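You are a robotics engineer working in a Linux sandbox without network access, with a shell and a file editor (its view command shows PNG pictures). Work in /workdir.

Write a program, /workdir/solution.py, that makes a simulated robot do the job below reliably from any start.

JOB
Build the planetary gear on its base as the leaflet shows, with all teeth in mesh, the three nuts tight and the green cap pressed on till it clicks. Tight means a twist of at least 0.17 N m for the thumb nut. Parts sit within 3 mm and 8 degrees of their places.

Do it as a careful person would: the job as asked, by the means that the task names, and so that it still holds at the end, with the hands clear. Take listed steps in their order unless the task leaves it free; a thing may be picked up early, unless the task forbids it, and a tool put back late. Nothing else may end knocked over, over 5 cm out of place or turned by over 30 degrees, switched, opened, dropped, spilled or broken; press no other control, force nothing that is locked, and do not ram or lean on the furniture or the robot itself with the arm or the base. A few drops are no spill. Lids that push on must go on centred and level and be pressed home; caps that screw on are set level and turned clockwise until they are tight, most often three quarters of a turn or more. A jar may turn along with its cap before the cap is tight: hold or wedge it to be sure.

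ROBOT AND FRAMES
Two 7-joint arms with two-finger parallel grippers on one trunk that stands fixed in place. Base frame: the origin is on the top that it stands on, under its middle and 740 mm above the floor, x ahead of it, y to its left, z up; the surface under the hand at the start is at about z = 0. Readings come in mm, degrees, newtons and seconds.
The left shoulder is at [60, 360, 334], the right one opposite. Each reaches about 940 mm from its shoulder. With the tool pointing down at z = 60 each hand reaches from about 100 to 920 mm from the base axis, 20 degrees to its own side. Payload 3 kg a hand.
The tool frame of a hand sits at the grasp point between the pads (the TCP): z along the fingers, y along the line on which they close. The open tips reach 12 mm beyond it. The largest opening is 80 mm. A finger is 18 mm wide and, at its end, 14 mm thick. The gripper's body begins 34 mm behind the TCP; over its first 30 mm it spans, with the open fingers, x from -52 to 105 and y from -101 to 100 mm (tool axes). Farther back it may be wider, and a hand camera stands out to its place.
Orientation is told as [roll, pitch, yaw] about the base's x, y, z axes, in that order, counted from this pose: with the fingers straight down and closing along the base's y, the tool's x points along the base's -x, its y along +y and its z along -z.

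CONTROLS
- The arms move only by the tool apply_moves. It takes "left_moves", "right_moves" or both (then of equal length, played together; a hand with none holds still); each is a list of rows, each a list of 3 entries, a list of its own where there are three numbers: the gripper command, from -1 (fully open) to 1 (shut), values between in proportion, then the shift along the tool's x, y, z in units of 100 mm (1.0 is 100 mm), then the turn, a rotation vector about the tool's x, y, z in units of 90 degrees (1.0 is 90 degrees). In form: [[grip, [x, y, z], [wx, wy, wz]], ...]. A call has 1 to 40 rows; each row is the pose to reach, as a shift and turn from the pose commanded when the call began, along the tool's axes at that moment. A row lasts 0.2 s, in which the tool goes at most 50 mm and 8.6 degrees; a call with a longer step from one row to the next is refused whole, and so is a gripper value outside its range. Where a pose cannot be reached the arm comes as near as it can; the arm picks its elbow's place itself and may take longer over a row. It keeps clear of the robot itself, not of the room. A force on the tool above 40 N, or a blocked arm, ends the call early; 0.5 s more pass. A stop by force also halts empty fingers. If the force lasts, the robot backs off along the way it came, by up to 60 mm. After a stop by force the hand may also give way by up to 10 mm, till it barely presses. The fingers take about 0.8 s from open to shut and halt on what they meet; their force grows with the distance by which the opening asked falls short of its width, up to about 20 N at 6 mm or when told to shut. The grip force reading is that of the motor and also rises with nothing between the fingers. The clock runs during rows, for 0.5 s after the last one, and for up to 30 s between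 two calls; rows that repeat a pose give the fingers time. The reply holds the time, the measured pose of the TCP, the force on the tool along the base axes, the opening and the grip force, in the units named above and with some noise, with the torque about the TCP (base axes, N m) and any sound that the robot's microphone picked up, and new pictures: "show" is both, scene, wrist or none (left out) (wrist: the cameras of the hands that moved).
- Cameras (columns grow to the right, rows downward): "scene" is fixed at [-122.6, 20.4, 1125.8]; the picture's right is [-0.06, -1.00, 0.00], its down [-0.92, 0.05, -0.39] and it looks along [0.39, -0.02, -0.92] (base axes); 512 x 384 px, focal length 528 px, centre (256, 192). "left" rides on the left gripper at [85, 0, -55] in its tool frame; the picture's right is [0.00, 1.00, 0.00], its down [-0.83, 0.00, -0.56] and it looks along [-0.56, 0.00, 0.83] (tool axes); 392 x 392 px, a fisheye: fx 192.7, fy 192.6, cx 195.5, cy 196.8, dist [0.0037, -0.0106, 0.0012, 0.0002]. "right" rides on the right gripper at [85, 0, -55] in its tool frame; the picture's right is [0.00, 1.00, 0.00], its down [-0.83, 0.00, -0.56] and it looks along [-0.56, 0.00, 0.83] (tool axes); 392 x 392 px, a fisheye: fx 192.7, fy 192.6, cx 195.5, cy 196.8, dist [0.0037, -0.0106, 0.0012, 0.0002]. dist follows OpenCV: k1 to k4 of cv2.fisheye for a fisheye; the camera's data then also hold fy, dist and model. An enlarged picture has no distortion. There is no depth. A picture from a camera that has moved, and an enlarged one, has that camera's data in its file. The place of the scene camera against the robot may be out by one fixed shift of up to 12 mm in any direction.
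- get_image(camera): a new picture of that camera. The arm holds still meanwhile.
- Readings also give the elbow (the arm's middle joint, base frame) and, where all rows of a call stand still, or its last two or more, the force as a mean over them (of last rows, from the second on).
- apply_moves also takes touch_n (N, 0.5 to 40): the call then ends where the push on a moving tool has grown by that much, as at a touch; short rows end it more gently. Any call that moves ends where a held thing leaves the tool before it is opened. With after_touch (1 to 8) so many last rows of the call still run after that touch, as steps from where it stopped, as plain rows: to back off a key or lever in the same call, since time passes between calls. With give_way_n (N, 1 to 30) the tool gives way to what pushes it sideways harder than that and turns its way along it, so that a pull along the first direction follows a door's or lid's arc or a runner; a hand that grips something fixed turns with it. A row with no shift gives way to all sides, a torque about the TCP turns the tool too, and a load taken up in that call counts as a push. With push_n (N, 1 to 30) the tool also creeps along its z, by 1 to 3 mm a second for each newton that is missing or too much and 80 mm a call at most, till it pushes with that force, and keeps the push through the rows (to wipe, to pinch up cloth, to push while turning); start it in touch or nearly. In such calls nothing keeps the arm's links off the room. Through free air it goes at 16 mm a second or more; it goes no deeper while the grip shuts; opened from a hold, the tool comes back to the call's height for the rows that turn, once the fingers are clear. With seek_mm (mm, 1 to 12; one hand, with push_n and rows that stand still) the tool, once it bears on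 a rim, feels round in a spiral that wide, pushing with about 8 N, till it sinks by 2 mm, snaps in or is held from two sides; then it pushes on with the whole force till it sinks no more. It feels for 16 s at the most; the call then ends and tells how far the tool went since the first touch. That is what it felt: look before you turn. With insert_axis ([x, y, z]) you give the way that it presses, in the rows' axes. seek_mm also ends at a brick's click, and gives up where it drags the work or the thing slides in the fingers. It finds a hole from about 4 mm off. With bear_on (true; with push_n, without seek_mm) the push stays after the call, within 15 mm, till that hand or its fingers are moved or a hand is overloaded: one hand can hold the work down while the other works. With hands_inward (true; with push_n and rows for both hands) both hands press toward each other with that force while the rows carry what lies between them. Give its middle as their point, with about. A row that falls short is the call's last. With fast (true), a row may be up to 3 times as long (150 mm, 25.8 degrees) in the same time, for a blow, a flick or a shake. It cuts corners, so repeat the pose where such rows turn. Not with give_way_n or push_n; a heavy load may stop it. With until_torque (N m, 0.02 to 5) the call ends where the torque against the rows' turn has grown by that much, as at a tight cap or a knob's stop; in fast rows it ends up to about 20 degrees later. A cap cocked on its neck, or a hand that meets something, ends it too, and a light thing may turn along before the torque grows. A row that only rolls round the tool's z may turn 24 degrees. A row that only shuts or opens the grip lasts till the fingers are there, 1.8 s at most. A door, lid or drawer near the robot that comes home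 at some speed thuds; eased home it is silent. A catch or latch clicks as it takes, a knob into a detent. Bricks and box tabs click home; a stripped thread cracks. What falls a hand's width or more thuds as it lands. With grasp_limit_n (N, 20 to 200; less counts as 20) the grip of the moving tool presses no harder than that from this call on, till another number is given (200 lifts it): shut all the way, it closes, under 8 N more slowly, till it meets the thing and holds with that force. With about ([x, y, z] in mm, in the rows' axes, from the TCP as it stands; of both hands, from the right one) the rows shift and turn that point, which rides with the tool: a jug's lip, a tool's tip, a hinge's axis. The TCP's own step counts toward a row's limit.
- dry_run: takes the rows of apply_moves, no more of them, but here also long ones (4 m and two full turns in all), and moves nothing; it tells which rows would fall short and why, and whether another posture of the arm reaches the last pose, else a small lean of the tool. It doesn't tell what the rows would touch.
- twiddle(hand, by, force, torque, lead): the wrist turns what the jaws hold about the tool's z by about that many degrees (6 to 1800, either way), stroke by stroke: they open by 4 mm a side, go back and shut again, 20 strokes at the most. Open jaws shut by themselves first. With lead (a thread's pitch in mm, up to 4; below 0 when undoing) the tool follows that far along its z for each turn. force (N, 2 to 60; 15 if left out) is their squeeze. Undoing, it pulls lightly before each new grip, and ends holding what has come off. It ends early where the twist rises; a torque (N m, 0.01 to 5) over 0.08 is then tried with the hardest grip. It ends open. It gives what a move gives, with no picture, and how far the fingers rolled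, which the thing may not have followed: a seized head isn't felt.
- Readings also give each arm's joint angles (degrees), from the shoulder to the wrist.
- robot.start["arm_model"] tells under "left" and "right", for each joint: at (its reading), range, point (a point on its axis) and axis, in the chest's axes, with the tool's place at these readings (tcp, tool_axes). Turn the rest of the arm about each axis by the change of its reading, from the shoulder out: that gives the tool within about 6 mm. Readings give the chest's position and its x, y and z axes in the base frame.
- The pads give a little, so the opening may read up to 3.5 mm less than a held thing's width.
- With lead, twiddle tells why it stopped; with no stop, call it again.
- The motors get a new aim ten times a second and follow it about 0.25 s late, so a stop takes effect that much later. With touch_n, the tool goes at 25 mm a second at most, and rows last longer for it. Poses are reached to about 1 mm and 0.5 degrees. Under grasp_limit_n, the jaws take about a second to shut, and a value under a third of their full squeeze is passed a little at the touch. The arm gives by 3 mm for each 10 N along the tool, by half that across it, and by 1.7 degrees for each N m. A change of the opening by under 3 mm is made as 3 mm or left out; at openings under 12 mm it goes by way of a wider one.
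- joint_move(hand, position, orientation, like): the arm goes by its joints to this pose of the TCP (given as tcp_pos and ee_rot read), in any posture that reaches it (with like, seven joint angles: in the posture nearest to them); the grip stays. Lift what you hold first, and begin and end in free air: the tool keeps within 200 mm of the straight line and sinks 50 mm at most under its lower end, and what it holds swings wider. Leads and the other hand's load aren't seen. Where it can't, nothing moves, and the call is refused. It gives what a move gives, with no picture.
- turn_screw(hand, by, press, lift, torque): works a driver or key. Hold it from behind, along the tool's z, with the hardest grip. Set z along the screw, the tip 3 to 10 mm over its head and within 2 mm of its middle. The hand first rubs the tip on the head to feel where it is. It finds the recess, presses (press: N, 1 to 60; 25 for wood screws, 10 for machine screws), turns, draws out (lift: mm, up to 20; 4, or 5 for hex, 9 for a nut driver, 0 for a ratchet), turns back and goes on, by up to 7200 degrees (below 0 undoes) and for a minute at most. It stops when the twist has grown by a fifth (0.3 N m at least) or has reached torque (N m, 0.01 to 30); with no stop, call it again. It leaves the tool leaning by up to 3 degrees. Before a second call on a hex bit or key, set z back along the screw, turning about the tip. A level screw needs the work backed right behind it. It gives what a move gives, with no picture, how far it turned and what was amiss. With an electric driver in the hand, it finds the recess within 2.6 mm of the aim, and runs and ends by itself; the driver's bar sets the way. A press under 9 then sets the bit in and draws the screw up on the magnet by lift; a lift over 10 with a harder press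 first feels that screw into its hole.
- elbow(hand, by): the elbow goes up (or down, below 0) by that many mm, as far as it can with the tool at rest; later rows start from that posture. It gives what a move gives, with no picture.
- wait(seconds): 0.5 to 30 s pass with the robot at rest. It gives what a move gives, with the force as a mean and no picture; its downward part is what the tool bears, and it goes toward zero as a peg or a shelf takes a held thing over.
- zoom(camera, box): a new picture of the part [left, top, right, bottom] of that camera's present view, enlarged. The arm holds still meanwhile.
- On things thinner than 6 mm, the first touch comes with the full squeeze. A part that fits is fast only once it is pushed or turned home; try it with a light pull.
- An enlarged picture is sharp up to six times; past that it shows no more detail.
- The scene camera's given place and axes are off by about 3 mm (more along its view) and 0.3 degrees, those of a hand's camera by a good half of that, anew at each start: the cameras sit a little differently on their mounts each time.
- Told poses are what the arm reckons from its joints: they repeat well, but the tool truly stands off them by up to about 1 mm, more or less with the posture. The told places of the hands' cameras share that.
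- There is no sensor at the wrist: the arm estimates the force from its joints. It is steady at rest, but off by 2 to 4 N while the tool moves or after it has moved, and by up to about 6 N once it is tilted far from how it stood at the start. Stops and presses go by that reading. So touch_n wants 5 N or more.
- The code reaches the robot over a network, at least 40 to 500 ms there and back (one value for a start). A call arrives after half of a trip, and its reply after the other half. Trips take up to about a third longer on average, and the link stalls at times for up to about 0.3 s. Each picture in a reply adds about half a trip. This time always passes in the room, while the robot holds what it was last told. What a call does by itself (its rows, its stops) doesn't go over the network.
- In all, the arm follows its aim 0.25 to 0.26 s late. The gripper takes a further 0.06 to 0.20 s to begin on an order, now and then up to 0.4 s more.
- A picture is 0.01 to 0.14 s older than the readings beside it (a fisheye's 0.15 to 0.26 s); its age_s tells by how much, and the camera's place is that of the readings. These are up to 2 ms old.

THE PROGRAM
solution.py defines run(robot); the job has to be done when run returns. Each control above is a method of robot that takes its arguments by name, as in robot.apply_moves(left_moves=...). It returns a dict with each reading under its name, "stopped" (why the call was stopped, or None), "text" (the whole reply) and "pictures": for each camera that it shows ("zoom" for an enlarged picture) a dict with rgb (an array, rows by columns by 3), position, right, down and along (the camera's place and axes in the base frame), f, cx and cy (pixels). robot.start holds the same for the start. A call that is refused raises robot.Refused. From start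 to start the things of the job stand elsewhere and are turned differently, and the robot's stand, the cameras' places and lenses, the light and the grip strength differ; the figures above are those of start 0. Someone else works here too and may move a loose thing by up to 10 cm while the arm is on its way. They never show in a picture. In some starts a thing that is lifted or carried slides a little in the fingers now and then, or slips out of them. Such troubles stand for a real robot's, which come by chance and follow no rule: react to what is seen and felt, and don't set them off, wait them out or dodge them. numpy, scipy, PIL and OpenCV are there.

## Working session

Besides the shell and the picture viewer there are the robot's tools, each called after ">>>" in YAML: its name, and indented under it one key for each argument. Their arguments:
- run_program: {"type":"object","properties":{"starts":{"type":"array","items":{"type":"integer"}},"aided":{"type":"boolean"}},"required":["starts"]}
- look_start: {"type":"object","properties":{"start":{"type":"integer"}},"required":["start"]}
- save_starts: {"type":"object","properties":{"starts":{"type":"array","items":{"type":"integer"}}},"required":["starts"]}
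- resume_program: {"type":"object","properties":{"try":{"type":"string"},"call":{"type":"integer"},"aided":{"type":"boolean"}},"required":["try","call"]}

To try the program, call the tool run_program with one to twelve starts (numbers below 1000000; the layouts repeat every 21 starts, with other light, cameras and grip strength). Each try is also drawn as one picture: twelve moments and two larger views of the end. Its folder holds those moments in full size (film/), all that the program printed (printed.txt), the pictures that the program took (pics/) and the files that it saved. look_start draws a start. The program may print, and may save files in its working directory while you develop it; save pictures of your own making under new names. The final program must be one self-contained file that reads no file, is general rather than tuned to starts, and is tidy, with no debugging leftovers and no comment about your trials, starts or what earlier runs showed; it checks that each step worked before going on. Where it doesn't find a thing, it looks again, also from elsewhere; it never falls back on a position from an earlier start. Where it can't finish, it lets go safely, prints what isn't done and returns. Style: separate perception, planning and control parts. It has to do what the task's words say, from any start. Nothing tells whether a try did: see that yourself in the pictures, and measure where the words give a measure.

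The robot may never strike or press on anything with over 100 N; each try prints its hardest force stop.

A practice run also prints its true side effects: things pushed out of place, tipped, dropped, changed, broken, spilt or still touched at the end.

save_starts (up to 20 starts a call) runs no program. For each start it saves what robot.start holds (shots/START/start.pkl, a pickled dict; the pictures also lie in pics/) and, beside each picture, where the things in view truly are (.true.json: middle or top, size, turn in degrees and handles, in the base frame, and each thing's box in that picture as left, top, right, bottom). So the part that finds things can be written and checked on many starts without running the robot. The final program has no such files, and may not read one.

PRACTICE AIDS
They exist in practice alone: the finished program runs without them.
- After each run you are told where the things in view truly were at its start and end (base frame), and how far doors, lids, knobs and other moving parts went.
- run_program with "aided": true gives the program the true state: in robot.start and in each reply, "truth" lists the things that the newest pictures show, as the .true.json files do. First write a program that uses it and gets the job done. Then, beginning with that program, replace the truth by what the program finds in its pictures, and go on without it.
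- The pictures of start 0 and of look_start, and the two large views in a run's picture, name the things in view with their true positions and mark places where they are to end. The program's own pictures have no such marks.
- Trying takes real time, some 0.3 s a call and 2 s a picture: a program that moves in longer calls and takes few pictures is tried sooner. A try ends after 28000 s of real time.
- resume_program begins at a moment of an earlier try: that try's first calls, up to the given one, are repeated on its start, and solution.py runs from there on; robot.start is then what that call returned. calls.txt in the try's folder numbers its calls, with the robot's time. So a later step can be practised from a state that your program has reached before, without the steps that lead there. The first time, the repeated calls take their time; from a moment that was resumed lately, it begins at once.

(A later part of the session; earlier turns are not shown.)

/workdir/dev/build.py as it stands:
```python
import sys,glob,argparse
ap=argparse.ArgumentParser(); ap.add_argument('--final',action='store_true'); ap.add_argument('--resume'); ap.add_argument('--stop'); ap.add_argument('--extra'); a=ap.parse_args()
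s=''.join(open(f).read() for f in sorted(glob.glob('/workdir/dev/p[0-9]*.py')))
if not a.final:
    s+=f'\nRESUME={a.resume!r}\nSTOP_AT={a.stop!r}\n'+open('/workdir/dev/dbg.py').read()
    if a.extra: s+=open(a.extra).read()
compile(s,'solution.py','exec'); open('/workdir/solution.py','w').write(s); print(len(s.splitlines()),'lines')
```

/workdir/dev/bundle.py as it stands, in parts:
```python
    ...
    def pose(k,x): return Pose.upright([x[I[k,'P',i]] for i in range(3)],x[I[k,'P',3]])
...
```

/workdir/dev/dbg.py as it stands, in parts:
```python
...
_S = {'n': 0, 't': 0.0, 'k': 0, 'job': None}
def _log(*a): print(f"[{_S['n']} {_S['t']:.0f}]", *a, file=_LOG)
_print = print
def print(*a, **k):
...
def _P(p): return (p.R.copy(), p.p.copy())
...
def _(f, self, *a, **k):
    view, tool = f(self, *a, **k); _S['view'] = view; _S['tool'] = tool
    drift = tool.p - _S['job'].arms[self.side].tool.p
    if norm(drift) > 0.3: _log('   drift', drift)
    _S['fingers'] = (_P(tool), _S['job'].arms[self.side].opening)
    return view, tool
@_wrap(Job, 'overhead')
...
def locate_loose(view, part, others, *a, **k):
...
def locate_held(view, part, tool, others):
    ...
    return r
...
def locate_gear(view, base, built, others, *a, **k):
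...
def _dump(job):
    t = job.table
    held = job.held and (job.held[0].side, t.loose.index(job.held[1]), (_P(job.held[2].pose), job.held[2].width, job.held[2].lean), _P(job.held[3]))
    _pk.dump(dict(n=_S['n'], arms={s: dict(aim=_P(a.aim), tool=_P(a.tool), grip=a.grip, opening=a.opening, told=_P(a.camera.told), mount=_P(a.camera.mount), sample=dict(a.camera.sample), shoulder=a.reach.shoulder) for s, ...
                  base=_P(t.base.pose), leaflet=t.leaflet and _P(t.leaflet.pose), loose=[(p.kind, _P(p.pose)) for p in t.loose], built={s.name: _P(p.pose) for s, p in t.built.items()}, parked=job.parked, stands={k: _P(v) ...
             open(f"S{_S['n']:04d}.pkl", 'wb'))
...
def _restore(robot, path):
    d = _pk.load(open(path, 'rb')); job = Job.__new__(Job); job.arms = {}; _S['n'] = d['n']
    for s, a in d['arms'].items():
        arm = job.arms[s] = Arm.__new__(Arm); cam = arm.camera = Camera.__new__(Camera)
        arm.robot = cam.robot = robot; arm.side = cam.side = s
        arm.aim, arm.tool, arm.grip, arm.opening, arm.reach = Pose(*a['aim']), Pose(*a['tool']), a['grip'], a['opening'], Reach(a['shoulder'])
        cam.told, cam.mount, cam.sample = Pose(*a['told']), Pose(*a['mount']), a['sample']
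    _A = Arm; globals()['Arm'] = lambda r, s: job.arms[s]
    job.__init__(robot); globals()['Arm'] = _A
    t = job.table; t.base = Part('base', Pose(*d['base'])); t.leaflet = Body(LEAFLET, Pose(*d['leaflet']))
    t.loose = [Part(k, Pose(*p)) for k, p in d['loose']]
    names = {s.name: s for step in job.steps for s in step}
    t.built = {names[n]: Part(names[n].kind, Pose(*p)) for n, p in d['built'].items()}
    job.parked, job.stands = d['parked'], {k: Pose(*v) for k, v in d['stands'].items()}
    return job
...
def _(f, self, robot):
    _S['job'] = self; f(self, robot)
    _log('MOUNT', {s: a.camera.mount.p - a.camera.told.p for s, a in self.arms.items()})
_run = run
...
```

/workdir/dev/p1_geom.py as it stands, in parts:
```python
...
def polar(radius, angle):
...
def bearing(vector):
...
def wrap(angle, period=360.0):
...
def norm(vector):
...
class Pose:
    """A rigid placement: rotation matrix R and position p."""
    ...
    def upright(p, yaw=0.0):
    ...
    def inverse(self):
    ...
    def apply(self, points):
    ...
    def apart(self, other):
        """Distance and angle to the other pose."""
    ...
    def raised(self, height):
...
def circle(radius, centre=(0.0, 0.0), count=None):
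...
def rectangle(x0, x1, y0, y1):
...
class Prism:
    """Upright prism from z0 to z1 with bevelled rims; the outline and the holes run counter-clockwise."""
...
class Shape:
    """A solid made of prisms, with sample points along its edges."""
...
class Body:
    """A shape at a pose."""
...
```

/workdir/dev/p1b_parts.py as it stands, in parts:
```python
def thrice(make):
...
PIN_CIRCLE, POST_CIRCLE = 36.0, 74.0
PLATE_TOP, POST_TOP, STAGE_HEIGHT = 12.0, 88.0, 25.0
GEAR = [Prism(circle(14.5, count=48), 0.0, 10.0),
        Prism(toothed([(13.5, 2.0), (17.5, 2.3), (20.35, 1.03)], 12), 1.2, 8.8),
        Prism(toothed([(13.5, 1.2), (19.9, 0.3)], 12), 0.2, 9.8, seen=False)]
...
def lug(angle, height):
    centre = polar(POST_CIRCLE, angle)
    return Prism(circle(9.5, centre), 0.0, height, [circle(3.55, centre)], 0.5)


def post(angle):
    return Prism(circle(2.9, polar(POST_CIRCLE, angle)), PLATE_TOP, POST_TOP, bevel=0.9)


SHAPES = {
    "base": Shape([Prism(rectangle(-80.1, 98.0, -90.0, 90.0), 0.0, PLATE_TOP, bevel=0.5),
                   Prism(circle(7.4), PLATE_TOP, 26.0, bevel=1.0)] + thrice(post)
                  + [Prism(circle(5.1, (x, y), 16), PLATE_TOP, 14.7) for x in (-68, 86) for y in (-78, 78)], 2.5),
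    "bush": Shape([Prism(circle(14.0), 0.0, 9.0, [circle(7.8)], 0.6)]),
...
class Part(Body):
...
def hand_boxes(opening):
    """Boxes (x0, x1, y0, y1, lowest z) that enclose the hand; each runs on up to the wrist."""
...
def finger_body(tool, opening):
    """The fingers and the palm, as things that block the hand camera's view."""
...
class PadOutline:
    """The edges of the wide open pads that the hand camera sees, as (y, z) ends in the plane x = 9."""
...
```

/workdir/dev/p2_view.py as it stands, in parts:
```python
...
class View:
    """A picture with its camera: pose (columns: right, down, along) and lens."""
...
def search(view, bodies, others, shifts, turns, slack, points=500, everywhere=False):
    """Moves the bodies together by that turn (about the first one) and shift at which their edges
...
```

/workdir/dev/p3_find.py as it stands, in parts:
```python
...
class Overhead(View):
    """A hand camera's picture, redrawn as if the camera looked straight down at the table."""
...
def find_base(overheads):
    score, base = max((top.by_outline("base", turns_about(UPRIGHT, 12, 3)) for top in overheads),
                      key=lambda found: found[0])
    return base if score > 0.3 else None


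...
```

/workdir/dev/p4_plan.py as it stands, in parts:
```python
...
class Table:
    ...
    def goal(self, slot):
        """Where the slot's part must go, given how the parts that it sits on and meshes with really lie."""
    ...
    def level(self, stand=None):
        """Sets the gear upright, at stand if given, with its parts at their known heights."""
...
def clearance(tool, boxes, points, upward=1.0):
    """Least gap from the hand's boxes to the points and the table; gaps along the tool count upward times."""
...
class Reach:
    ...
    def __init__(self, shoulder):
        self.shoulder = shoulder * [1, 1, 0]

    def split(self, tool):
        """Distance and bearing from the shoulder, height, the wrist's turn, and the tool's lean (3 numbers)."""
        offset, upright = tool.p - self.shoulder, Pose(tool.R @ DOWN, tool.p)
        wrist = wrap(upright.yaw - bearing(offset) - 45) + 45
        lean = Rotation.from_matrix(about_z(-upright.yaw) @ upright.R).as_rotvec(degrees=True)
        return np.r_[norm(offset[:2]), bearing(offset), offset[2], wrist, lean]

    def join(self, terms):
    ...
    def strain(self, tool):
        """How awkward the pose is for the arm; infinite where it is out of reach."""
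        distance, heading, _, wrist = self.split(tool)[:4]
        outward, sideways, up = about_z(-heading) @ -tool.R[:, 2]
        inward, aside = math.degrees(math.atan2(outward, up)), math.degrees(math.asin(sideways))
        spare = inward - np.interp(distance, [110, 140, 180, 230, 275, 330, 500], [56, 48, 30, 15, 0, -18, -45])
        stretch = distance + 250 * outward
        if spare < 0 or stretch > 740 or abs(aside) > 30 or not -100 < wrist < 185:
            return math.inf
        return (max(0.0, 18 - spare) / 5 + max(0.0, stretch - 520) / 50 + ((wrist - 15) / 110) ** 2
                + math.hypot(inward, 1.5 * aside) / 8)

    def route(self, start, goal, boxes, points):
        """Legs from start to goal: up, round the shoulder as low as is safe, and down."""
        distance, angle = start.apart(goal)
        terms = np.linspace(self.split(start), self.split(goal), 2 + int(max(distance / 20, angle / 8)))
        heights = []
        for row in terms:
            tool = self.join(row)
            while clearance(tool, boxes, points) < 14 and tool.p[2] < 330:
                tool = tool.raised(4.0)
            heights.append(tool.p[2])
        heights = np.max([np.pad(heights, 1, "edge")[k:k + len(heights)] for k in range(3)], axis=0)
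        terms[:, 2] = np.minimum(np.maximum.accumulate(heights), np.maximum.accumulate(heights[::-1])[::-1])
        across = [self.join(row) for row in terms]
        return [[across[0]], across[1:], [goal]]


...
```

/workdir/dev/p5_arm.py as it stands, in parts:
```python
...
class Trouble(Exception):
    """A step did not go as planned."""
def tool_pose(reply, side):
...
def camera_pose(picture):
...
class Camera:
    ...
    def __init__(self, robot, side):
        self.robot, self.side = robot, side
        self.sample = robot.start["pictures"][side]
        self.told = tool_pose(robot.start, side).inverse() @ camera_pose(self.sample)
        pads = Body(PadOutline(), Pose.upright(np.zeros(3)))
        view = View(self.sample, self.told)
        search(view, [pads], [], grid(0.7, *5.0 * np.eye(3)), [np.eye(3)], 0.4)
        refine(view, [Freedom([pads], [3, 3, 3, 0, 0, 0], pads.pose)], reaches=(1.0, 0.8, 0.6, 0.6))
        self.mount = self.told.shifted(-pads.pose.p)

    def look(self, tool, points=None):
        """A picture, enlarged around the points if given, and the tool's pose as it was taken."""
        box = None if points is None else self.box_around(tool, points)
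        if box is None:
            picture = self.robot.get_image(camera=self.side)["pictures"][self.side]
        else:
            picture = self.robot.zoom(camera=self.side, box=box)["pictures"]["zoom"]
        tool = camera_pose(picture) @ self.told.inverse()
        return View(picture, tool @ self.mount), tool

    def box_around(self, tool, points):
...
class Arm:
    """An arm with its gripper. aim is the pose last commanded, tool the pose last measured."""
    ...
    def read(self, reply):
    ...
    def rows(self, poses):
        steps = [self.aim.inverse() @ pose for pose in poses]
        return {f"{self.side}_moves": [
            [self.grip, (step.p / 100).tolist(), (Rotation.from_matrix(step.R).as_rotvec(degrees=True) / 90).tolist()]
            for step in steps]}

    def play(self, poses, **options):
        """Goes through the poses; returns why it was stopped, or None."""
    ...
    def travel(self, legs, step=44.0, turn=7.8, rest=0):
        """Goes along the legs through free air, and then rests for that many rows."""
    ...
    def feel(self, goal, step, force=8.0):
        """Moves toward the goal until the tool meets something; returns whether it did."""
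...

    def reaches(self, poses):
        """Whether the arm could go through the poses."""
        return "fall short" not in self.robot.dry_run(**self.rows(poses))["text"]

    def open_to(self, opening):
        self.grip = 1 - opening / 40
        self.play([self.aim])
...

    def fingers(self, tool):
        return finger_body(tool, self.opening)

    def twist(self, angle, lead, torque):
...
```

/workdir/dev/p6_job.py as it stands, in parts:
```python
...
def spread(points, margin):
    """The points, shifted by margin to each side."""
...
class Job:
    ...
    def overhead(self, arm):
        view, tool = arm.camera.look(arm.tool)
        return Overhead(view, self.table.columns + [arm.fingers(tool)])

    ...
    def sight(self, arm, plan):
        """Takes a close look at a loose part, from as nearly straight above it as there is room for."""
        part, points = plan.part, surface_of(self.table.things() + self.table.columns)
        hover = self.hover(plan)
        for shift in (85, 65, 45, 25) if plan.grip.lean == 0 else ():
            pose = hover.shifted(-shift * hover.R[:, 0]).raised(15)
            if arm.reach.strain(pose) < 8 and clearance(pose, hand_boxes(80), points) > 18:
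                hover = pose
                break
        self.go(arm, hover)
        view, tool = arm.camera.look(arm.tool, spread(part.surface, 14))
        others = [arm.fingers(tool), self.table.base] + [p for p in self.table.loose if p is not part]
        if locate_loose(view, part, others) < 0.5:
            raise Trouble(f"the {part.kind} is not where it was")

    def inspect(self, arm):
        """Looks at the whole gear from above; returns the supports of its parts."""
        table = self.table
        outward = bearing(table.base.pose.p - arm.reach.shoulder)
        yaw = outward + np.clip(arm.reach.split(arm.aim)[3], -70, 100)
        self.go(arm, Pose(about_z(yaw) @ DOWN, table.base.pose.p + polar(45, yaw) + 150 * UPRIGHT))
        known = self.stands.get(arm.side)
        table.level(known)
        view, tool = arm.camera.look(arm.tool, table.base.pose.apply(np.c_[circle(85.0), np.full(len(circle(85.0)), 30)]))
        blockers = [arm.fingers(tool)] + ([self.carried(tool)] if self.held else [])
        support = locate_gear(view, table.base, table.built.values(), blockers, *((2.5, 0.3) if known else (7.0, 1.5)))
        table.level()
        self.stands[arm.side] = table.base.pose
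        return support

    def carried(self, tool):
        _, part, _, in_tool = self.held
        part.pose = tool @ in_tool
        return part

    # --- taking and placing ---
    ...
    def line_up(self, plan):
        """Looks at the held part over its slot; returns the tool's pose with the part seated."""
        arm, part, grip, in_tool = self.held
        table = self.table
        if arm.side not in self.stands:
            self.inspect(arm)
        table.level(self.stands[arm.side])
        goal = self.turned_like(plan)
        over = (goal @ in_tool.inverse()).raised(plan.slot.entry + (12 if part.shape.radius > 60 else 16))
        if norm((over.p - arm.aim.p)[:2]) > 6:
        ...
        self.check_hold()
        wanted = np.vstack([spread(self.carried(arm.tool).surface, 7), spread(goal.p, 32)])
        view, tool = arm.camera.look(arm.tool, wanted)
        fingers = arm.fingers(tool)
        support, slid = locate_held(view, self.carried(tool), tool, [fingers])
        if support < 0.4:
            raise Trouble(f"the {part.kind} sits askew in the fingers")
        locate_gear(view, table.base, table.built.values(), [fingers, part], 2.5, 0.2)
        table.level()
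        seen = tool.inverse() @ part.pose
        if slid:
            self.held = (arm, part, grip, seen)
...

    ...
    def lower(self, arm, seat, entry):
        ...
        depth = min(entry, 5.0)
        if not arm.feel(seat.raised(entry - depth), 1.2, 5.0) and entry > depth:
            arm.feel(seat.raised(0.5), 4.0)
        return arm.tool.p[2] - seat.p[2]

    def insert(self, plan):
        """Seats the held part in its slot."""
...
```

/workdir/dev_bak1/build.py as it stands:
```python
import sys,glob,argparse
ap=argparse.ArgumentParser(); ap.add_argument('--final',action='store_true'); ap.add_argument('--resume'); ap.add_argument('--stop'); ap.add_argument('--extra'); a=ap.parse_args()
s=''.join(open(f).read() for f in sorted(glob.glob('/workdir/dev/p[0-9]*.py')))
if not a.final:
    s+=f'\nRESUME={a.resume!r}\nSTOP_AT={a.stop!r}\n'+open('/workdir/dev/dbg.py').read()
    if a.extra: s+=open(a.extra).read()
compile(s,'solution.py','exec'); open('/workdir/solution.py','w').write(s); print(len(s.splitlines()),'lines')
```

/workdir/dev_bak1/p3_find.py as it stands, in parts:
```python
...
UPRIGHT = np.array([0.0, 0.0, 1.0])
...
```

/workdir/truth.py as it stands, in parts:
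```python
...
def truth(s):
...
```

```bash
cd /workdir/dev; cat > /tmp/x1.py <<'EOF'
import re
def run(robot):
    arms = {s: Arm(robot, s) for s in ('left', 'right')}
    SIGN = {"left": 1, "right": -1}
    def go(arm, terms):
        T = np.linspace(arm.reach.split(arm.aim), terms, 12)
        arm.travel([[arm.reach.join(t) for t in T[1:]]])
    for side, arm in arms.items():
        sg = SIGN[side]
        other = arms['left' if side == 'right' else 'right']
        go(other, [400, -45 * sg, 300, 0, 0, 0, 0])
        go(arm, [450, -10 * sg, 250, 0, 0, 0, 0])
        for z in (27, 150):
            for wrist in (-90, -45, 0, 45, 90, 135, 180):
                out = []
                for r in (285, 320, 360, 400, 440, 480, 520, 580, 640):
                    T = list(np.linspace(arm.reach.split(arm.aim), [r, -30 * sg, z, wrist, 0, 0, 0], 7)[1:])
                    H = np.arange(33, 111, 3)
                    T += [np.array([r, -h * sg, z, wrist, 0, 0, 0]) for h in H]
                    text = robot.dry_run(**arm.rows([arm.reach.join(t) for t in T]))['text']
                    m = re.search(r'fall short: row (\d+).*?\(row \d+: ([^;]*)', text)
                    if m:
                        k = int(m.group(1)) - 7
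                        why = 'B' if 'body' in m.group(2) else 'O' if 'other' in m.group(2) else m.group(2)[:12]
                        out.append(f"{r}:{H[k] if k >= 0 else k}{why}")
                    else: out.append(f"{r}:ok")
                _print(side, z, wrist, ' '.join(out))
EOF
python3 build.py --extra /tmp/x1.py
```

```text
1705 lines
```

>>> run_program:
  starts: [0]

```text
start 0: the program ran to its end; ended at 37 s after 256 calls; force stops 0; side effects: none; picture: runs/011_start0/film.png
truly, at the start (base frame, mm): bronze bush middle [520.0, 245.0, 5.0], turned -76.0 degrees; planet carrier middle [364.0, 198.0, 11.0], turned -100.0 degrees; ring gear middle [167.0, 72.0, 13.0], turned -74.0 degrees; planet gear middle [198.0, 263.0, 9.0], turned -69.0 degrees; planet gear middle [266.0, 252.0, 9.0], turned -71.0 degrees; planet gear middle [219.0, 375.0, 9.0], turned -57.0 degrees; sun gear middle [439.0, 293.0, 12.0], turned -75.0 degrees; planet carrier middle [424.0, -122.0, 11.0], turned -111.0 degrees; ring gear middle [224.0, -143.0, 13.0], turned -72.0 degrees; planet gear middle [208.0, -276.0, 9.0], turned -103.0 degrees; planet gear middle [295.0, -282.0, 9.0], turned -87.0 degrees; planet gear middle [176.0, -376.0, 9.0], turned -89.0 degrees; sun gear middle [456.0, -478.0, 12.0], turned -72.0 degrees; top bridge middle [450.0, -344.0, 8.0], turned -89.0 degrees; white handwheel middle [466.0, 369.0, 14.0], turned -68.0 degrees; thumb nut middle [426.0, 85.0, 7.0], turned -125.0 degrees
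truly, at the end (base frame, mm): bronze bush middle [520.0, 245.0, 5.0], turned -76.0 degrees; planet carrier middle [364.0, 198.0, 11.0], turned -100.0 degrees; ring gear middle [167.0, 72.0, 13.0], turned -74.0 degrees; planet gear middle [198.0, 263.0, 9.0], turned -69.0 degrees; planet gear middle [266.0, 252.0, 9.0], turned -71.0 degrees; planet gear middle [219.0, 375.0, 9.0], turned -57.0 degrees; sun gear middle [439.0, 293.0, 12.0], turned -75.0 degrees; planet carrier middle [424.0, -122.0, 11.0], turned -111.0 degrees; ring gear middle [224.0, -143.0, 13.0], turned -72.0 degrees; planet gear middle [208.0, -276.0, 9.0], turned -103.0 degrees; planet gear middle [295.0, -282.0, 9.0], turned -87.0 degrees; planet gear middle [176.0, -376.0, 9.0], turned -89.0 degrees; sun gear middle [456.0, -478.0, 12.0], turned -72.0 degrees; top bridge middle [450.0, -344.0, 8.0], turned -89.0 degrees; white handwheel middle [466.0, 369.0, 14.0], turned -68.0 degrees; thumb nut middle [426.0, 85.0, 7.0], turned -125.0 degrees
 27 0 285:96B 320:81B 360:81B 400:84B 440:93B 480:93B 520:96B 580:84O 640:75B
left 27 45 285:84B 320:84B 360:87B 400:84B 440:84B 480:96B 520:96B 580:78B 640:78B
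left 27 90 285:93B 320:78B 360:78B 400:87B 440:90B 480:90B 520:87B 580:81B 640:75B
left 27 135 285:84B 320:87B 360:81B 400:81B 440:81B 480:87B 520:90B 580:78B 640:75O
left 27 180 285:75B 320:33joint 7 at i 360:-1joint 7 at i 400:-1joint 7 at i 440:-1joint 7 at i 480:-1joint 7 at i 520:-1joint 7 at i 580:-1joint 7 at i 640:-1joint 7 at i
left 150 -90 285:99B 320:99B 360:93B 400:96B 440:93B 480:96B 520:99B 580:81O 640:81O
left 150 -45 285:108B 320:96B 360:96B 400:90B 440:90B 480:96B 520:96B 580:81O 640:81O
left 150 0 285:ok 320:87B 360:87B 400:93B 440:90B 480:93B 520:96B 580:81O 640:81O
left 150 45 285:90B 320:90B 360:96B 400:90B 440:90B 480:93B 520:96B 580:81O 640:81O
left 150 90 285:99B 320:99B 360:84B 400:99B 440:90B 480:93B 520:96B 580:81O 640:81O
left 150 135 285:90B 320:93B 360:81B 400:81B 440:84B 480:87B 520:87B 580:75O 640:69O
left 150 180 285:-1joint 7 at i 320:-1B 360:-1B 400:-1B 440:-1B 480:-1B 520:-1joint 7 at i 580:-1joint 7 at i 640:-1joint 7 at i
right 27 -90 285:93B 320:78B 360:78B 400:87B 440:87B 480:87B 520:87B 580:81B 640:75B
right 27 -45 285:84B 320:84B 360:87B 400:84B 440:84B 480:96B 520:96B 580:78B 640:78B
right 27 0 285:96B 320:81B 360:81B 400:84B 440:93B 480:93B 520:96B 580:84O 640:75B
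right 27 45 285:96B 320:90B 360:87B 400:84B 440:84B 480:96B 520:96B 580:84O 640:81B
right 27 90 285:93B 320:90B 360:87B 400:90B 440:90B 480:93B 520:87B 580:81B 640:81B
right 27 135 285:57joint 7 at i 320:57joint 7 at i 360:57B 400:57joint 7 at i 440:57B 480:57B 520:57B 580:57B 640:57B
right 27 180 285:75B 320:33joint 7 at i 360:-1joint 7 at i 400:-1B 440:-1joint 7 at i 480:-1joint 7 at i 520:-1joint 7 at i 580:-1joint 7 at i 640:-1joint 7 at i
right 150 -90 285:99B 320:99B 360:84B 400:99B 440:90B 480:93B 520:96B 580:81O 640:78O
right 150 -45 285:90B 320:90B 360:96B 400:90B 440:90B 480:93B 520:96B 580:81O 640:78O
right 150 0 285:ok 320:87B 360:87B 400:93B 440:93B 480:93B 520:96B 580:81O 640:78O
right 150 45 285:108B 320:96B 360:96B 400:90B 440:90B 480:96B 520:96B 580:81O 640:78O
right 150 90 285:99B 320:99B 360:93B 400:96B 440:90B 480:96B 520:99B 580:81O 640:78O
right 150 135 285:57joint 2, 7 a 320:57joint 2, 7 a 360:57B 400:57B 440:57B 480:57B 520:57B 580:57B 640:57B
right 150 180 285:-1joint 7 at i 320:-1B 360:-1B 400:-1B 440:-1B 480:-1B 520:-1joint 7 at i 580:-1joint 2, 7 a 640:-1joint 7 at i
```

```bash
cd /workdir; head -3 runs/011_start0/printed.txt; python3 - <<'EOF'
import pickle
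d=pickle.load(open('/workdir/shots/1/start.pkl','rb'))
print(d['arm_model']['right'])
for s in ('left','right'): print(d[s+'_joint angles'], d[s+'_tcp_pos'])
EOF
grep -h "apply l" runs/009_start*/log.txt | sed -E 's/.*\] +\[([-0-9., ]+)\] F.*q7 ([-0-9.]+).*/&/' | awk '{print}' | cut -c1-200 | awk 'NR%12==0'
```

```text
left 27 -90 285:93B 320:90B 360:87B 400:90B 440:90B 480:93B 520:87B 580:81B 640:81B
left 27 -45 285:96B 320:90B 360:87B 400:84B 440:84B 480:96B 520:96B 580:84O 640:81B
left 27 0 285:96B 320:81B 360:81B 400:84B 440:93B 480:93B 520:96B 580:84O 640:75B
{'at': [20.06, 3.68, 4.84, 111.28, -0.34, 65.03, 25.05], 'range': [[-164.0, 164.0], [-99.0, 99.0], [-164.0, 164.0], [6.0, 174.0], [-164.0, 164.0], [-33.0, 179.0], [-209.0, 119.0]], 'point': [[60.0, -360.0, 0.0], [60.0, -360.0, 0.0], [79.0, -353.0, 315.4], [153.7, -318.4, 310.1], [500.9, -156.8, 222.9], [500.9, -156.8, 222.9], [580.7, -119.5, 116.0]], 'axis': [[0.0, 0.0, 1.0], [-0.3431, 0.9393, 0.0], [0.0603, 0.022, 0.9979], [-0.4209, 0.9071, 0.0054], [0.8215, 0.3837, -0.4218], [-0.4232, 0.906, 0.0], [0.0003, 0.0001, -1.0]], 'slides': [False, False, False, False, False, False, False], 'tcp': [580.7, -119.5, 16.0], 'tool_axes': [[-1.0, 0.0002, -0.0003], [0.0002, 1.0, 0.0001], [0.0003, 0.0001, -1.0]]}
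[-0.2, -7.5, 3.6, 120.8, 0.6, 66.7, 3.2] [572.8, 328.0, 374.5]
[20.1, 3.7, 4.8, 111.3, -0.3, 65.0, 25.0] [580.7, -119.5, 350.0]
[24 46]   apply l 2  [296.3, -10.5, 42.6] [0.0, 0.1, 0.0] F [-1.0, -0.4, 0.7] T [0.06, -0.02, 0.09] o 26.7 q7 69.8  
[43 66]   apply l 9  [368.0, 214.7, 62.7] [0.0, -0.1, -70.4] F [0.1, -1.9, 1.2] T [0.22, 0.0, 0.13] o 79.7 q7 -39.5  
[57 85]   apply l 2  [287.5, 4.9, 50.9] [-0.2, 0.5, -59.6] F [1.1, 0.3, -0.6] T [-0.06, 0.16, 0.17] o 69.5 q7 11.2  
[3 5]   apply l 1  [572.8, 328.0, 374.5] [-0.1, 0.0, 0.1] F [0.2, -0.2, -0.1] T [0.01, 0.02, -0.01] o 80.1 q7 3.2  
[25 45]   apply l 6 {'touch_n': 5.0} [295.5, -9.7, 36.3] [0.0, 0.1, 0.4] F [0.1, -2.2, -3.7] T [0.0, 0.04, -0.01] o 26.9 q7 71.0  
[16 34]   apply l 4 {'touch_n': 8.0} [460.0, 362.7, 14.1] [-0.1, -0.1, -0.1] F [0.5, -1.9, -0.7] T [0.27, -0.16, -0.05] o 42.9 q7 15.7  
[33 57]   apply l 12  [459.9, -101.6, 87.7] [-0.1, 0.0, -45.9] F [0.8, -0.3, -1.4] T [0.04, 0.03, -0.02] o 79.8 q7 25.2  
[49 81]   apply l 9  [318.6, 51.3, 151.6] [-0.1, 0.0, -60.2] F [1.8, 0.2, -0.5] T [-0.06, 0.16, -0.01] o 77.5 q7 -22.1  
```

```bash
cd /workdir/dev; python3 - <<'EOF'
import re
def sub(f,a,b):
    s=open(f).read(); assert s.count(a)==1,(f,a,s.count(a)); open(f,'w').write(s.replace(a,b))
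# parts
sub('p1b_parts.py','''PLATE_TOP, POST_TOP, STAGE_HEIGHT = 12.0, 88.0, 25.0
''','''PLATE_TOP, POST_TOP, STAGE_HEIGHT = 12.0, 88.0, 25.0
BASE_FEET = 2.0
''')
sub('p1b_parts.py','''    return Prism(circle(2.9, polar(POST_CIRCLE, angle)), PLATE_TOP, POST_TOP, bevel=0.9)
''','''    centre = polar(POST_CIRCLE, angle)
    return [Prism(circle(2.92, centre), PLATE_TOP, 70.5), Prism(circle(3.1, centre), 70.5, POST_TOP, bevel=1.0)]
''')
sub('p1b_parts.py','''    "base": Shape([Prism(rectangle(-80.1, 98.0, -90.0, 90.0), 0.0, PLATE_TOP, bevel=0.5),
                   Prism(circle(7.4), PLATE_TOP, 26.0, bevel=1.0)] + thrice(post)
                  + [Prism(circle(5.1, (x, y), 16), PLATE_TOP, 14.7) for x in (-68, 86) for y in (-78, 78)], 2.5),''',
'''    "base": Shape([Prism(rectangle(-80.1, 98.1, -89.9, 89.9), 0.0, PLATE_TOP, bevel=1.0),
                   Prism(circle(7.4), PLATE_TOP, 25.8, bevel=1.0)] + sum(thrice(post), [])
                  + [Prism(circle(5.0, (x, y), 16), PLATE_TOP, 14.1) for x in (-68.3, 86.2) for y in (-78, 78)], 2.0),''')
# find
sub('p3_find.py','''    return base if score > 0.3 else None''','''    return Part("base", base.pose.raised(BASE_FEET)) if score > 0.3 else None''')
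# reach
sub('p4_plan.py','''        self.shoulder = shoulder * [1, 1, 0]
''','''        self.shoulder, self.sign = shoulder * [1, 1, 0], np.sign(shoulder[1])
''')
sub('p4_plan.py','''        wrist = wrap(upright.yaw - bearing(offset) - 45) + 45
''','''        wrist = wrap(upright.yaw - bearing(offset) + 45 * self.sign) - 45 * self.sign
''')
sub('p4_plan.py','''        if spare < 0 or stretch > 740 or abs(aside) > 30 or not -100 < wrist < 185:
            return math.inf
        return (max(0.0, 18 - spare) / 5 + max(0.0, stretch - 520) / 50 + ((wrist - 15) / 110) ** 2
                + math.hypot(inward, 1.5 * aside) / 8)
''','''        off_trunk = np.interp(distance, [520, 600], [75, 66]) + self.sign * heading
        roll = -self.sign * wrist
        if spare < 0 or stretch > 740 or off_trunk < 0 or abs(aside) > 30 or not -100 < roll < 185:
            return math.inf
        return (max(0.0, 18 - spare) / 5 + max(0.0, stretch - 520) / 50 + max(0.0, 15 - off_trunk) / 5
                + ((roll - 15) / 110) ** 2 + math.hypot(inward, 1.5 * aside) / 8)

    def between(self, start, goal, step, turn):
        """Terms of poses from start to goal, round the shoulder, about step (mm) and turn (degrees) apart."""
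        first, last = self.split(start), self.split(goal)
        count = max(start.apart(goal)[0] / step, max(abs(last - first)[3], start.apart(goal)[1]) / turn)
        return np.linspace(first, last, 2 + int(count))
''')
sub('p4_plan.py','''        distance, angle = start.apart(goal)
        terms = np.linspace(self.split(start), self.split(goal), 2 + int(max(distance / 20, angle / 8)))
        heights = []
''','''        terms, heights = self.between(start, goal, 20, 8), []
''')
# arm
sub('p5_arm.py','''        """A picture, enlarged around the points if given, and the tool's pose as it was taken."""''','''        """A picture with the tool at that pose, enlarged around the points if given."""''')
sub('p5_arm.py','''        tool = camera_pose(picture) @ self.told.inverse()
        return View(picture, tool @ self.mount), tool
''','''        return View(picture, tool @ self.mount)
''')
sub('p5_arm.py','''        self.told = tool_pose(robot.start, side).inverse() @ camera_pose(self.sample)
        pads = Body(PadOutline(), Pose.upright(np.zeros(3)))
        view = View(self.sample, self.told)
''','''        told = tool_pose(robot.start, side).inverse() @ camera_pose(self.sample)
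        pads = Body(PadOutline(), Pose.upright(np.zeros(3)))
        view = View(self.sample, told)
''')
sub('p5_arm.py','self.mount = self.told.shifted','self.mount = told.shifted')
sub('p5_arm.py','''        steps = [self.aim.inverse() @ pose for pose in poses]
        return {f"{self.side}_moves": [
            [self.grip, (step.p / 100).tolist(), (Rotation.from_matrix(step.R).as_rotvec(degrees=True) / 90).tolist()]
            for step in steps]}
''','''        rows, turn = [], np.zeros(3)
        for step in (self.aim.inverse() @ pose for pose in poses):
            short = Rotation.from_matrix(step.R).as_rotvec(degrees=True)
            turn = min(short, short - 360 * short / max(norm(short), 1e-9), key=lambda way: norm(way - turn))
            rows.append([self.grip, (step.p / 100).tolist(), (turn / 90).tolist()])
        return {f"{self.side}_moves": rows}
''')
sub('p5_arm.py','''        """Whether the arm could go through the poses."""
        return "fall short" not in self.robot.dry_run(**self.rows(poses))["text"]
''','''        """Whether the arm could go through the poses."""
        way = [self.reach.join(terms) for start, goal in zip([self.aim] + poses, poses)
               for terms in self.reach.between(start, goal, 120, 40)[1:]]
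        return "fall short" not in self.robot.dry_run(**self.rows(way))["text"]
''')
sub('p5_arm.py','''    def fingers(self, tool):
        return finger_body(tool, self.opening)
''','''    def look(self, points=None):
        return self.camera.look(self.tool, points)

    def fingers(self):
        return finger_body(self.tool, self.opening)
''')
# job
sub('p6_job.py','''        view, tool = arm.camera.look(arm.tool)
        return Overhead(view, self.table.columns + [arm.fingers(tool)])''','''        return Overhead(arm.look(), self.table.columns + [arm.fingers()])''')
sub('p6_job.py','''            if arm.reach.strain(pose) < 8 and clearance(pose, hand_boxes(80), points) > 18:''','''            if arm.reach.strain(pose) < 8 and clearance(pose, hand_boxes(80), points) > 18 and arm.reaches([pose]):''')
sub('p6_job.py','''        view, tool = arm.camera.look(arm.tool, spread(part.surface, 14))
        others = [arm.fingers(tool), self.table.base] + [p for p in self.table.loose if p is not part]
        if locate_loose(view, part, others) < 0.5:''','''        others = [arm.fingers(), self.table.base] + [p for p in self.table.loose if p is not part]
        if locate_loose(arm.look(spread(part.surface, 14)), part, others) < 0.5:''')
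sub('p6_job.py','np.clip(arm.reach.split(arm.aim)[3], -70, 100)','np.clip(arm.reach.split(arm.aim)[3], -80, 80)')
sub('p6_job.py','''        view, tool = arm.camera.look(arm.tool, table.base.pose.apply(np.c_[circle(85.0), np.full(len(circle(85.0)), 30)]))
        blockers = [arm.fingers(tool)] + ([self.carried(tool)] if self.held else [])
        support = locate_gear(view, table.base, table.built.values(), blockers, *((2.5, 0.3) if known else (7.0, 1.5)))
''','''        view = arm.look(spread(table.base.pose.p + 35 * UPRIGHT, 88))
        doubts = (2.5, 0.3) if known else (7.0, 0.8)
        support = locate_gear(view, table.base, table.built.values(), self.blockers(arm), *doubts)
''')
sub('p6_job.py','''    def carried(self, tool):
        _, part, _, in_tool = self.held
        part.pose = tool @ in_tool
        return part
''','''    def carried(self):
        arm, part, _, in_tool = self.held
        part.pose = arm.tool @ in_tool
        return part

    def blockers(self, arm):
        """What may hide the gear from the arm's camera."""
        if self.held:
            self.carried()
        return [arm.fingers()] + [part for part in self.table.loose if norm(part.pose.p - self.table.base.pose.p) < 220]
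''')
sub('p6_job.py','''        wanted = np.vstack([spread(self.carried(arm.tool).surface, 7), spread(goal.p, 32)])
        view, tool = arm.camera.look(arm.tool, wanted)
        fingers = arm.fingers(tool)
        support, slid = locate_held(view, self.carried(tool), tool, [fingers])
        if support < 0.4:
            raise Trouble(f"the {part.kind} sits askew in the fingers")
        locate_gear(view, table.base, table.built.values(), [fingers, part], 2.5, 0.2)
        table.level()
        seen = tool.inverse() @ part.pose
''','''        view = arm.look(np.vstack([spread(self.carried().surface, 7), spread(goal.p, 32)]))
        blockers = self.blockers(arm)
        support, slid = locate_held(view, part, arm.tool, [arm.fingers()])
        if support < 0.4:
            raise Trouble(f"the {part.kind} sits askew in the fingers")
        locate_gear(view, table.base, table.built.values(), blockers, 2.5, 0.2)
        table.level()
        seen = arm.tool.inverse() @ part.pose
''')
# dbg
sub('dbg.py','''    view, tool = f(self, *a, **k); _S['view'] = view; _S['tool'] = tool
    drift = tool.p - _S['job'].arms[self.side].tool.p
    if norm(drift) > 0.3: _log('   drift', drift)
    _S['fingers'] = (_P(tool), _S['job'].arms[self.side].opening)
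    return view, tool''','''    view = f(self, *a, **k); _S['view'] = view; arm = _S['job'].arms[self.side]
    _S['fingers'] = (_P(arm.tool), arm.opening)
    return view''')
sub('dbg.py',"told=_P(a.camera.told), ","")
sub('dbg.py',"cam.told, cam.mount, cam.sample = Pose(*a['told']), Pose(*a['mount'])","cam.mount, cam.sample = Pose(*a['mount'])")
sub('dbg.py',"a.camera.mount.p - a.camera.told.p","a.camera.mount.p")
EOF
python3 - <<'EOF'
import sys,collections
sys.path.insert(0,'/workdir'); from truth import truth
for s in range(20):
    T=truth(s); c=collections.Counter(t['name'] for t in T)
    print(s,len(T),{k:v for k,v in c.items()} if s<2 else '', [(t['centre'][:2]) for t in T if 'ring' in t['name'] or 'base' in t['name']])
EOF
```

```text
0 16 {'bronze bush': 1, 'planet carrier': 2, 'ring gear': 2, 'planet gear': 6, 'sun gear': 2, 'top bridge': 1, 'white handwheel': 1, 'thumb nut': 1} [[167.0, 72.0], [224.0, -143.0]]
1 16 {'bronze bush': 1, 'planet carrier': 2, 'ring gear': 2, 'planet gear': 5, 'sun gear': 2, 'top bridge': 1, 'white handwheel': 1, 'thumb nut': 2} [[212.0, 130.0], [256.0, -193.0]]
2 16  [[161.0, 212.0], [252.0, -228.0]]
3 16  [[258.0, 169.0], [156.0, -184.0]]
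4 16  [[200.0, 86.0], [139.0, -188.0]]
5 16  [[206.0, 99.0], [236.0, -151.0]]
6 16  [[232.0, 217.0], [182.0, -206.0]]
7 16  [[185.0, 201.0], [216.0, -124.0]]
8 16  [[150.0, 104.0], [272.0, -340.0]]
9 16  [[195.0, 208.0], [178.0, -138.0]]
10 16  [[176.0, 190.0], [270.0, -183.0]]
11 16  [[234.0, 103.0], [255.0, -322.0]]
12 16  [[245.0, 374.0], [171.0, -30.0]]
13 16  [[145.0, 191.0], [197.0, -136.0]]
14 16  [[191.0, 159.0], [257.0, -166.0]]
15 16  [[182.0, 80.0], [187.0, -154.0]]
16 16  [[210.0, 102.0], [255.0, -233.0]]
17 16  [[145.0, 196.0], [258.0, -185.0]]
18 16  [[192.0, 222.0], [179.0, -132.0]]
19 16  [[241.0, 209.0], [173.0, -105.0]]
```

```bash
cd /workdir/dev; python3 - <<'EOF'
def sub(f,a,b):
    s=open(f).read(); assert s.count(a)==1,(f,a,s.count(a)); open(f,'w').write(s.replace(a,b))
sub('p5_arm.py','''    def reaches(self, poses):''','''    def seek(self, width, force):
        """Feels round in a spiral for the way in."""
        self.play([self.aim] * 2, push_n=force, seek_mm=width)

    def reaches(self, poses):''')
sub('p6_job.py','''        if not arm.feel(seat.raised(entry - depth), 1.2, 5.0) and entry > depth:
            arm.feel(seat.raised(0.5), 4.0)
''','''        if arm.feel(seat.raised(entry - depth), 1.2, 5.0):
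            if arm.tool.p[2] > seat.p[2] + max(entry - 3.5, 2.6) and self.held[1].kind in ("bush", "ring", "carrier", "bridge"):
                arm.seek(2.5, 4.0)
        elif entry > depth:
            arm.feel(seat.raised(0.5), 4.0)
''')
EOF
python3 build.py
```

```text
1700 lines
```

>>> run_program:
  starts: [1,0,9]

```text
start 1: the program ran to its end; ended at 208 s after 128 calls; force stops 0; side effects: none; picture: runs/012_start1/film.png
truly, at the start (base frame, mm): bronze bush middle [462.0, 324.0, 5.0], turned -89.0 degrees; planet carrier middle [383.0, 204.0, 11.0], turned -83.0 degrees; ring gear middle [212.0, 130.0, 13.0], turned -103.0 degrees; planet gear middle [319.0, 330.0, 9.0], turned -74.0 degrees; planet gear middle [342.0, 458.0, 9.0], turned -118.0 degrees; sun gear middle [382.0, 289.0, 12.0], turned -91.0 degrees; planet carrier middle [408.0, -183.0, 11.0], turned -120.0 degrees; ring gear middle [256.0, -193.0, 13.0], turned -98.0 degrees; planet gear middle [204.0, -377.0, 9.0], turned -120.0 degrees; planet gear middle [337.0, -343.0, 9.0], turned -73.0 degrees; planet gear middle [291.0, -443.0, 9.0], turned -101.0 degrees; sun gear middle [387.0, -431.0, 12.0], turned -64.0 degrees; top bridge middle [515.0, -339.0, 8.0], turned -99.0 degrees; white handwheel middle [552.0, 286.0, 14.0], turned -87.0 degrees; thumb nut middle [382.0, 102.0, 7.0], turned -74.0 degrees; thumb nut middle [493.0, 415.0, 7.0], turned -96.0 degrees
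truly, at the end (base frame, mm): bronze bush middle [295.0, -10.0, 19.0], turned -89.0 degrees; planet carrier middle [286.0, -11.0, 34.0], turned -90.0 degrees; ring gear middle [212.0, 130.0, 13.0], turned -103.0 degrees; planet gear middle [171.0, 306.0, 9.0], turned -78.0 degrees; planet gear middle [319.0, 330.0, 9.0], turned -74.0 degrees; planet gear middle [313.0, 20.0, 38.0], turned -165.0 degrees; sun gear middle [382.0, 289.0, 12.0], turned -91.0 degrees; planet carrier middle [408.0, -183.0, 11.0], turned -120.0 degrees; ring gear middle [291.0, -18.0, 27.0], turned 150.0 degrees; planet gear middle [204.0, -377.0, 9.0], turned -120.0 degrees; planet gear middle [313.0, -42.0, 38.0], turned -75.0 degrees; planet gear middle [291.0, -443.0, 9.0], turned -101.0 degrees; sun gear middle [387.0, -431.0, 12.0], turned -64.0 degrees; top bridge middle [515.0, -339.0, 8.0], turned -99.0 degrees; white handwheel middle [552.0, 286.0, 14.0], turned -87.0 degrees; thumb nut middle [382.0, 102.0, 7.0], turned -74.0 degrees
[126 199] no planet is within reach
[126 199] Stopped because no planet is within reach. Not done: planet 1b, sun 1, carrier 2, ring 2, planet 2a, planet 2b, planet 2c, sun 2, bridge, nut a, nut b, nut c, wheel, cap.

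start 0: the program ran to its end; ended at 50 s after 21 calls; force stops 0; side effects: none; picture: runs/012_start0/film.png
truly, at the start (base frame, mm): bronze bush middle [520.0, 245.0, 5.0], turned -76.0 degrees; planet carrier middle [364.0, 198.0, 11.0], turned -100.0 degrees; ring gear middle [167.0, 72.0, 13.0], turned -74.0 degrees; planet gear middle [198.0, 263.0, 9.0], turned -69.0 degrees; planet gear middle [266.0, 252.0, 9.0], turned -71.0 degrees; planet gear middle [219.0, 375.0, 9.0], turned -57.0 degrees; sun gear middle [439.0, 293.0, 12.0], turned -75.0 degrees; planet carrier middle [424.0, -122.0, 11.0], turned -111.0 degrees; ring gear middle [224.0, -143.0, 13.0], turned -72.0 degrees; planet gear middle [208.0, -276.0, 9.0], turned -103.0 degrees; planet gear middle [295.0, -282.0, 9.0], turned -87.0 degrees; planet gear middle [176.0, -376.0, 9.0], turned -89.0 degrees; sun gear middle [456.0, -478.0, 12.0], turned -72.0 degrees; top bridge middle [450.0, -344.0, 8.0], turned -89.0 degrees; white handwheel middle [466.0, 369.0, 14.0], turned -68.0 degrees; thumb nut middle [426.0, 85.0, 7.0], turned -125.0 degrees
truly, at the end (base frame, mm): bronze bush middle [326.0, -9.0, 19.0], turned -112.0 degrees; planet carrier middle [364.0, 198.0, 11.0], turned -100.0 degrees; ring gear middle [167.0, 72.0, 13.0], turned -74.0 degrees; planet gear middle [198.0, 263.0, 9.0], turned -69.0 degrees; planet gear middle [266.0, 252.0, 9.0], turned -71.0 degrees; planet gear middle [219.0, 375.0, 9.0], turned -57.0 degrees; sun gear middle [439.0, 293.0, 12.0], turned -75.0 degrees; planet carrier middle [424.0, -122.0, 11.0], turned -111.0 degrees; ring gear middle [224.0, -143.0, 13.0], turned -72.0 degrees; planet gear middle [208.0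, -276.0, 9.0], turned -103.0 degrees; planet gear middle [295.0, -282.0, 9.0], turned -87.0 degrees; planet gear middle [176.0, -376.0, 9.0], turned -89.0 degrees; sun gear middle [456.0, -478.0, 12.0], turned -72.0 degrees; top bridge middle [450.0, -344.0, 8.0], turned -89.0 degrees; white handwheel middle [466.0, 369.0, 14.0], turned -68.0 degrees; thumb nut middle [426.0, 85.0, 7.0], turned -125.0 degrees
[18 41] the left arm was stopped: stopped in row 17 (left hand): the held thing left the tool; the commanded pose is now the measured one
[18 41] Stopped because the left arm was stopped: stopped in row 17 (left hand): the held thing left the tool; the commanded pose is now the measured one. Not done: bush, carrier 1, ring 1, planet 1a, planet 1b, planet 1c, sun 1, carrier 2, ring 2, planet 2a, planet 2b, planet 2c, sun 2, bridge, nut a, nut b, nut c, wheel, cap.

start 9: the program ran to its end; ended at 352 s after 231 calls; force stops 0; side effects: none; picture: runs/012_start9/film.png
truly, at the start (base frame, mm): bronze bush middle [459.0, 362.0, 5.0], turned -98.0 degrees; planet carrier middle [356.0, 237.0, 11.0], turned -86.0 degrees; ring gear middle [195.0, 208.0, 13.0], turned -69.0 degrees; planet gear middle [161.0, 425.0, 9.0], turned -124.0 degrees; planet gear middle [360.0, 469.0, 9.0], turned -115.0 degrees; planet gear middle [279.0, 427.0, 9.0], turned -99.0 degrees; sun gear middle [404.0, 351.0, 12.0], turned -96.0 degrees; planet carrier middle [431.0, -86.0, 11.0], turned -74.0 degrees; ring gear middle [178.0, -138.0, 13.0], turned -83.0 degrees; planet gear middle [219.0, -270.0, 9.0], turned -76.0 degrees; planet gear middle [292.0, -320.0, 9.0], turned -113.0 degrees; sun gear middle [283.0, -396.0, 12.0], turned -107.0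 degrees; top bridge middle [492.0, -237.0, 8.0], turned -90.0 degrees; white handwheel middle [322.0, 350.0, 14.0], turned -86.0 degrees; thumb nut middle [436.0, 267.0, 7.0], turned -117.0 degrees; thumb nut middle [376.0, 527.0, 7.0], turned -94.0 degrees
truly, at the end (base frame, mm): bronze bush middle [295.0, 90.0, 19.0], turned -98.0 degrees; planet carrier middle [287.0, 90.0, 59.0], turned -94.0 degrees; ring gear middle [195.0, 208.0, 13.0], turned -69.0 degrees; planet gear middle [161.0, 425.0, 9.0], turned -124.0 degrees; planet gear middle [314.0, 121.0, 38.0], turned -133.0 degrees; planet gear middle [259.0, 91.0, 38.0], turned -104.0 degrees; sun gear middle [296.0, 89.0, 41.0], turned -94.0 degrees; planet carrier middle [286.0, 90.0, 34.0], turned -92.0 degrees; ring gear middle [290.0, 82.0, 27.0], turned 150.0 degrees; planet gear middle [153.0, -268.0, 9.0], turned -79.0 degrees; planet gear middle [219.0, -270.0, 9.0], turned -76.0 degrees; planet gear middle [312.0, 58.0, 38.0], turned 15.0 degrees; sun gear middle [283.0, -396.0, 12.0], turned -107.0 degrees; top bridge middle [492.0, -237.0, 8.0], turned -90.0 degrees; white handwheel middle [322.0, 350.0, 14.0], turned -86.0 degrees; thumb nut middle [436.0, 267.0, 7.0], turned -117.0 degrees
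[229 344] no ring is within reach
[229 344] Stopped because no ring is within reach. Not done: ring 2, planet 2a, planet 2b, planet 2c, sun 2, bridge, nut a, nut b, nut c, wheel, cap.
```

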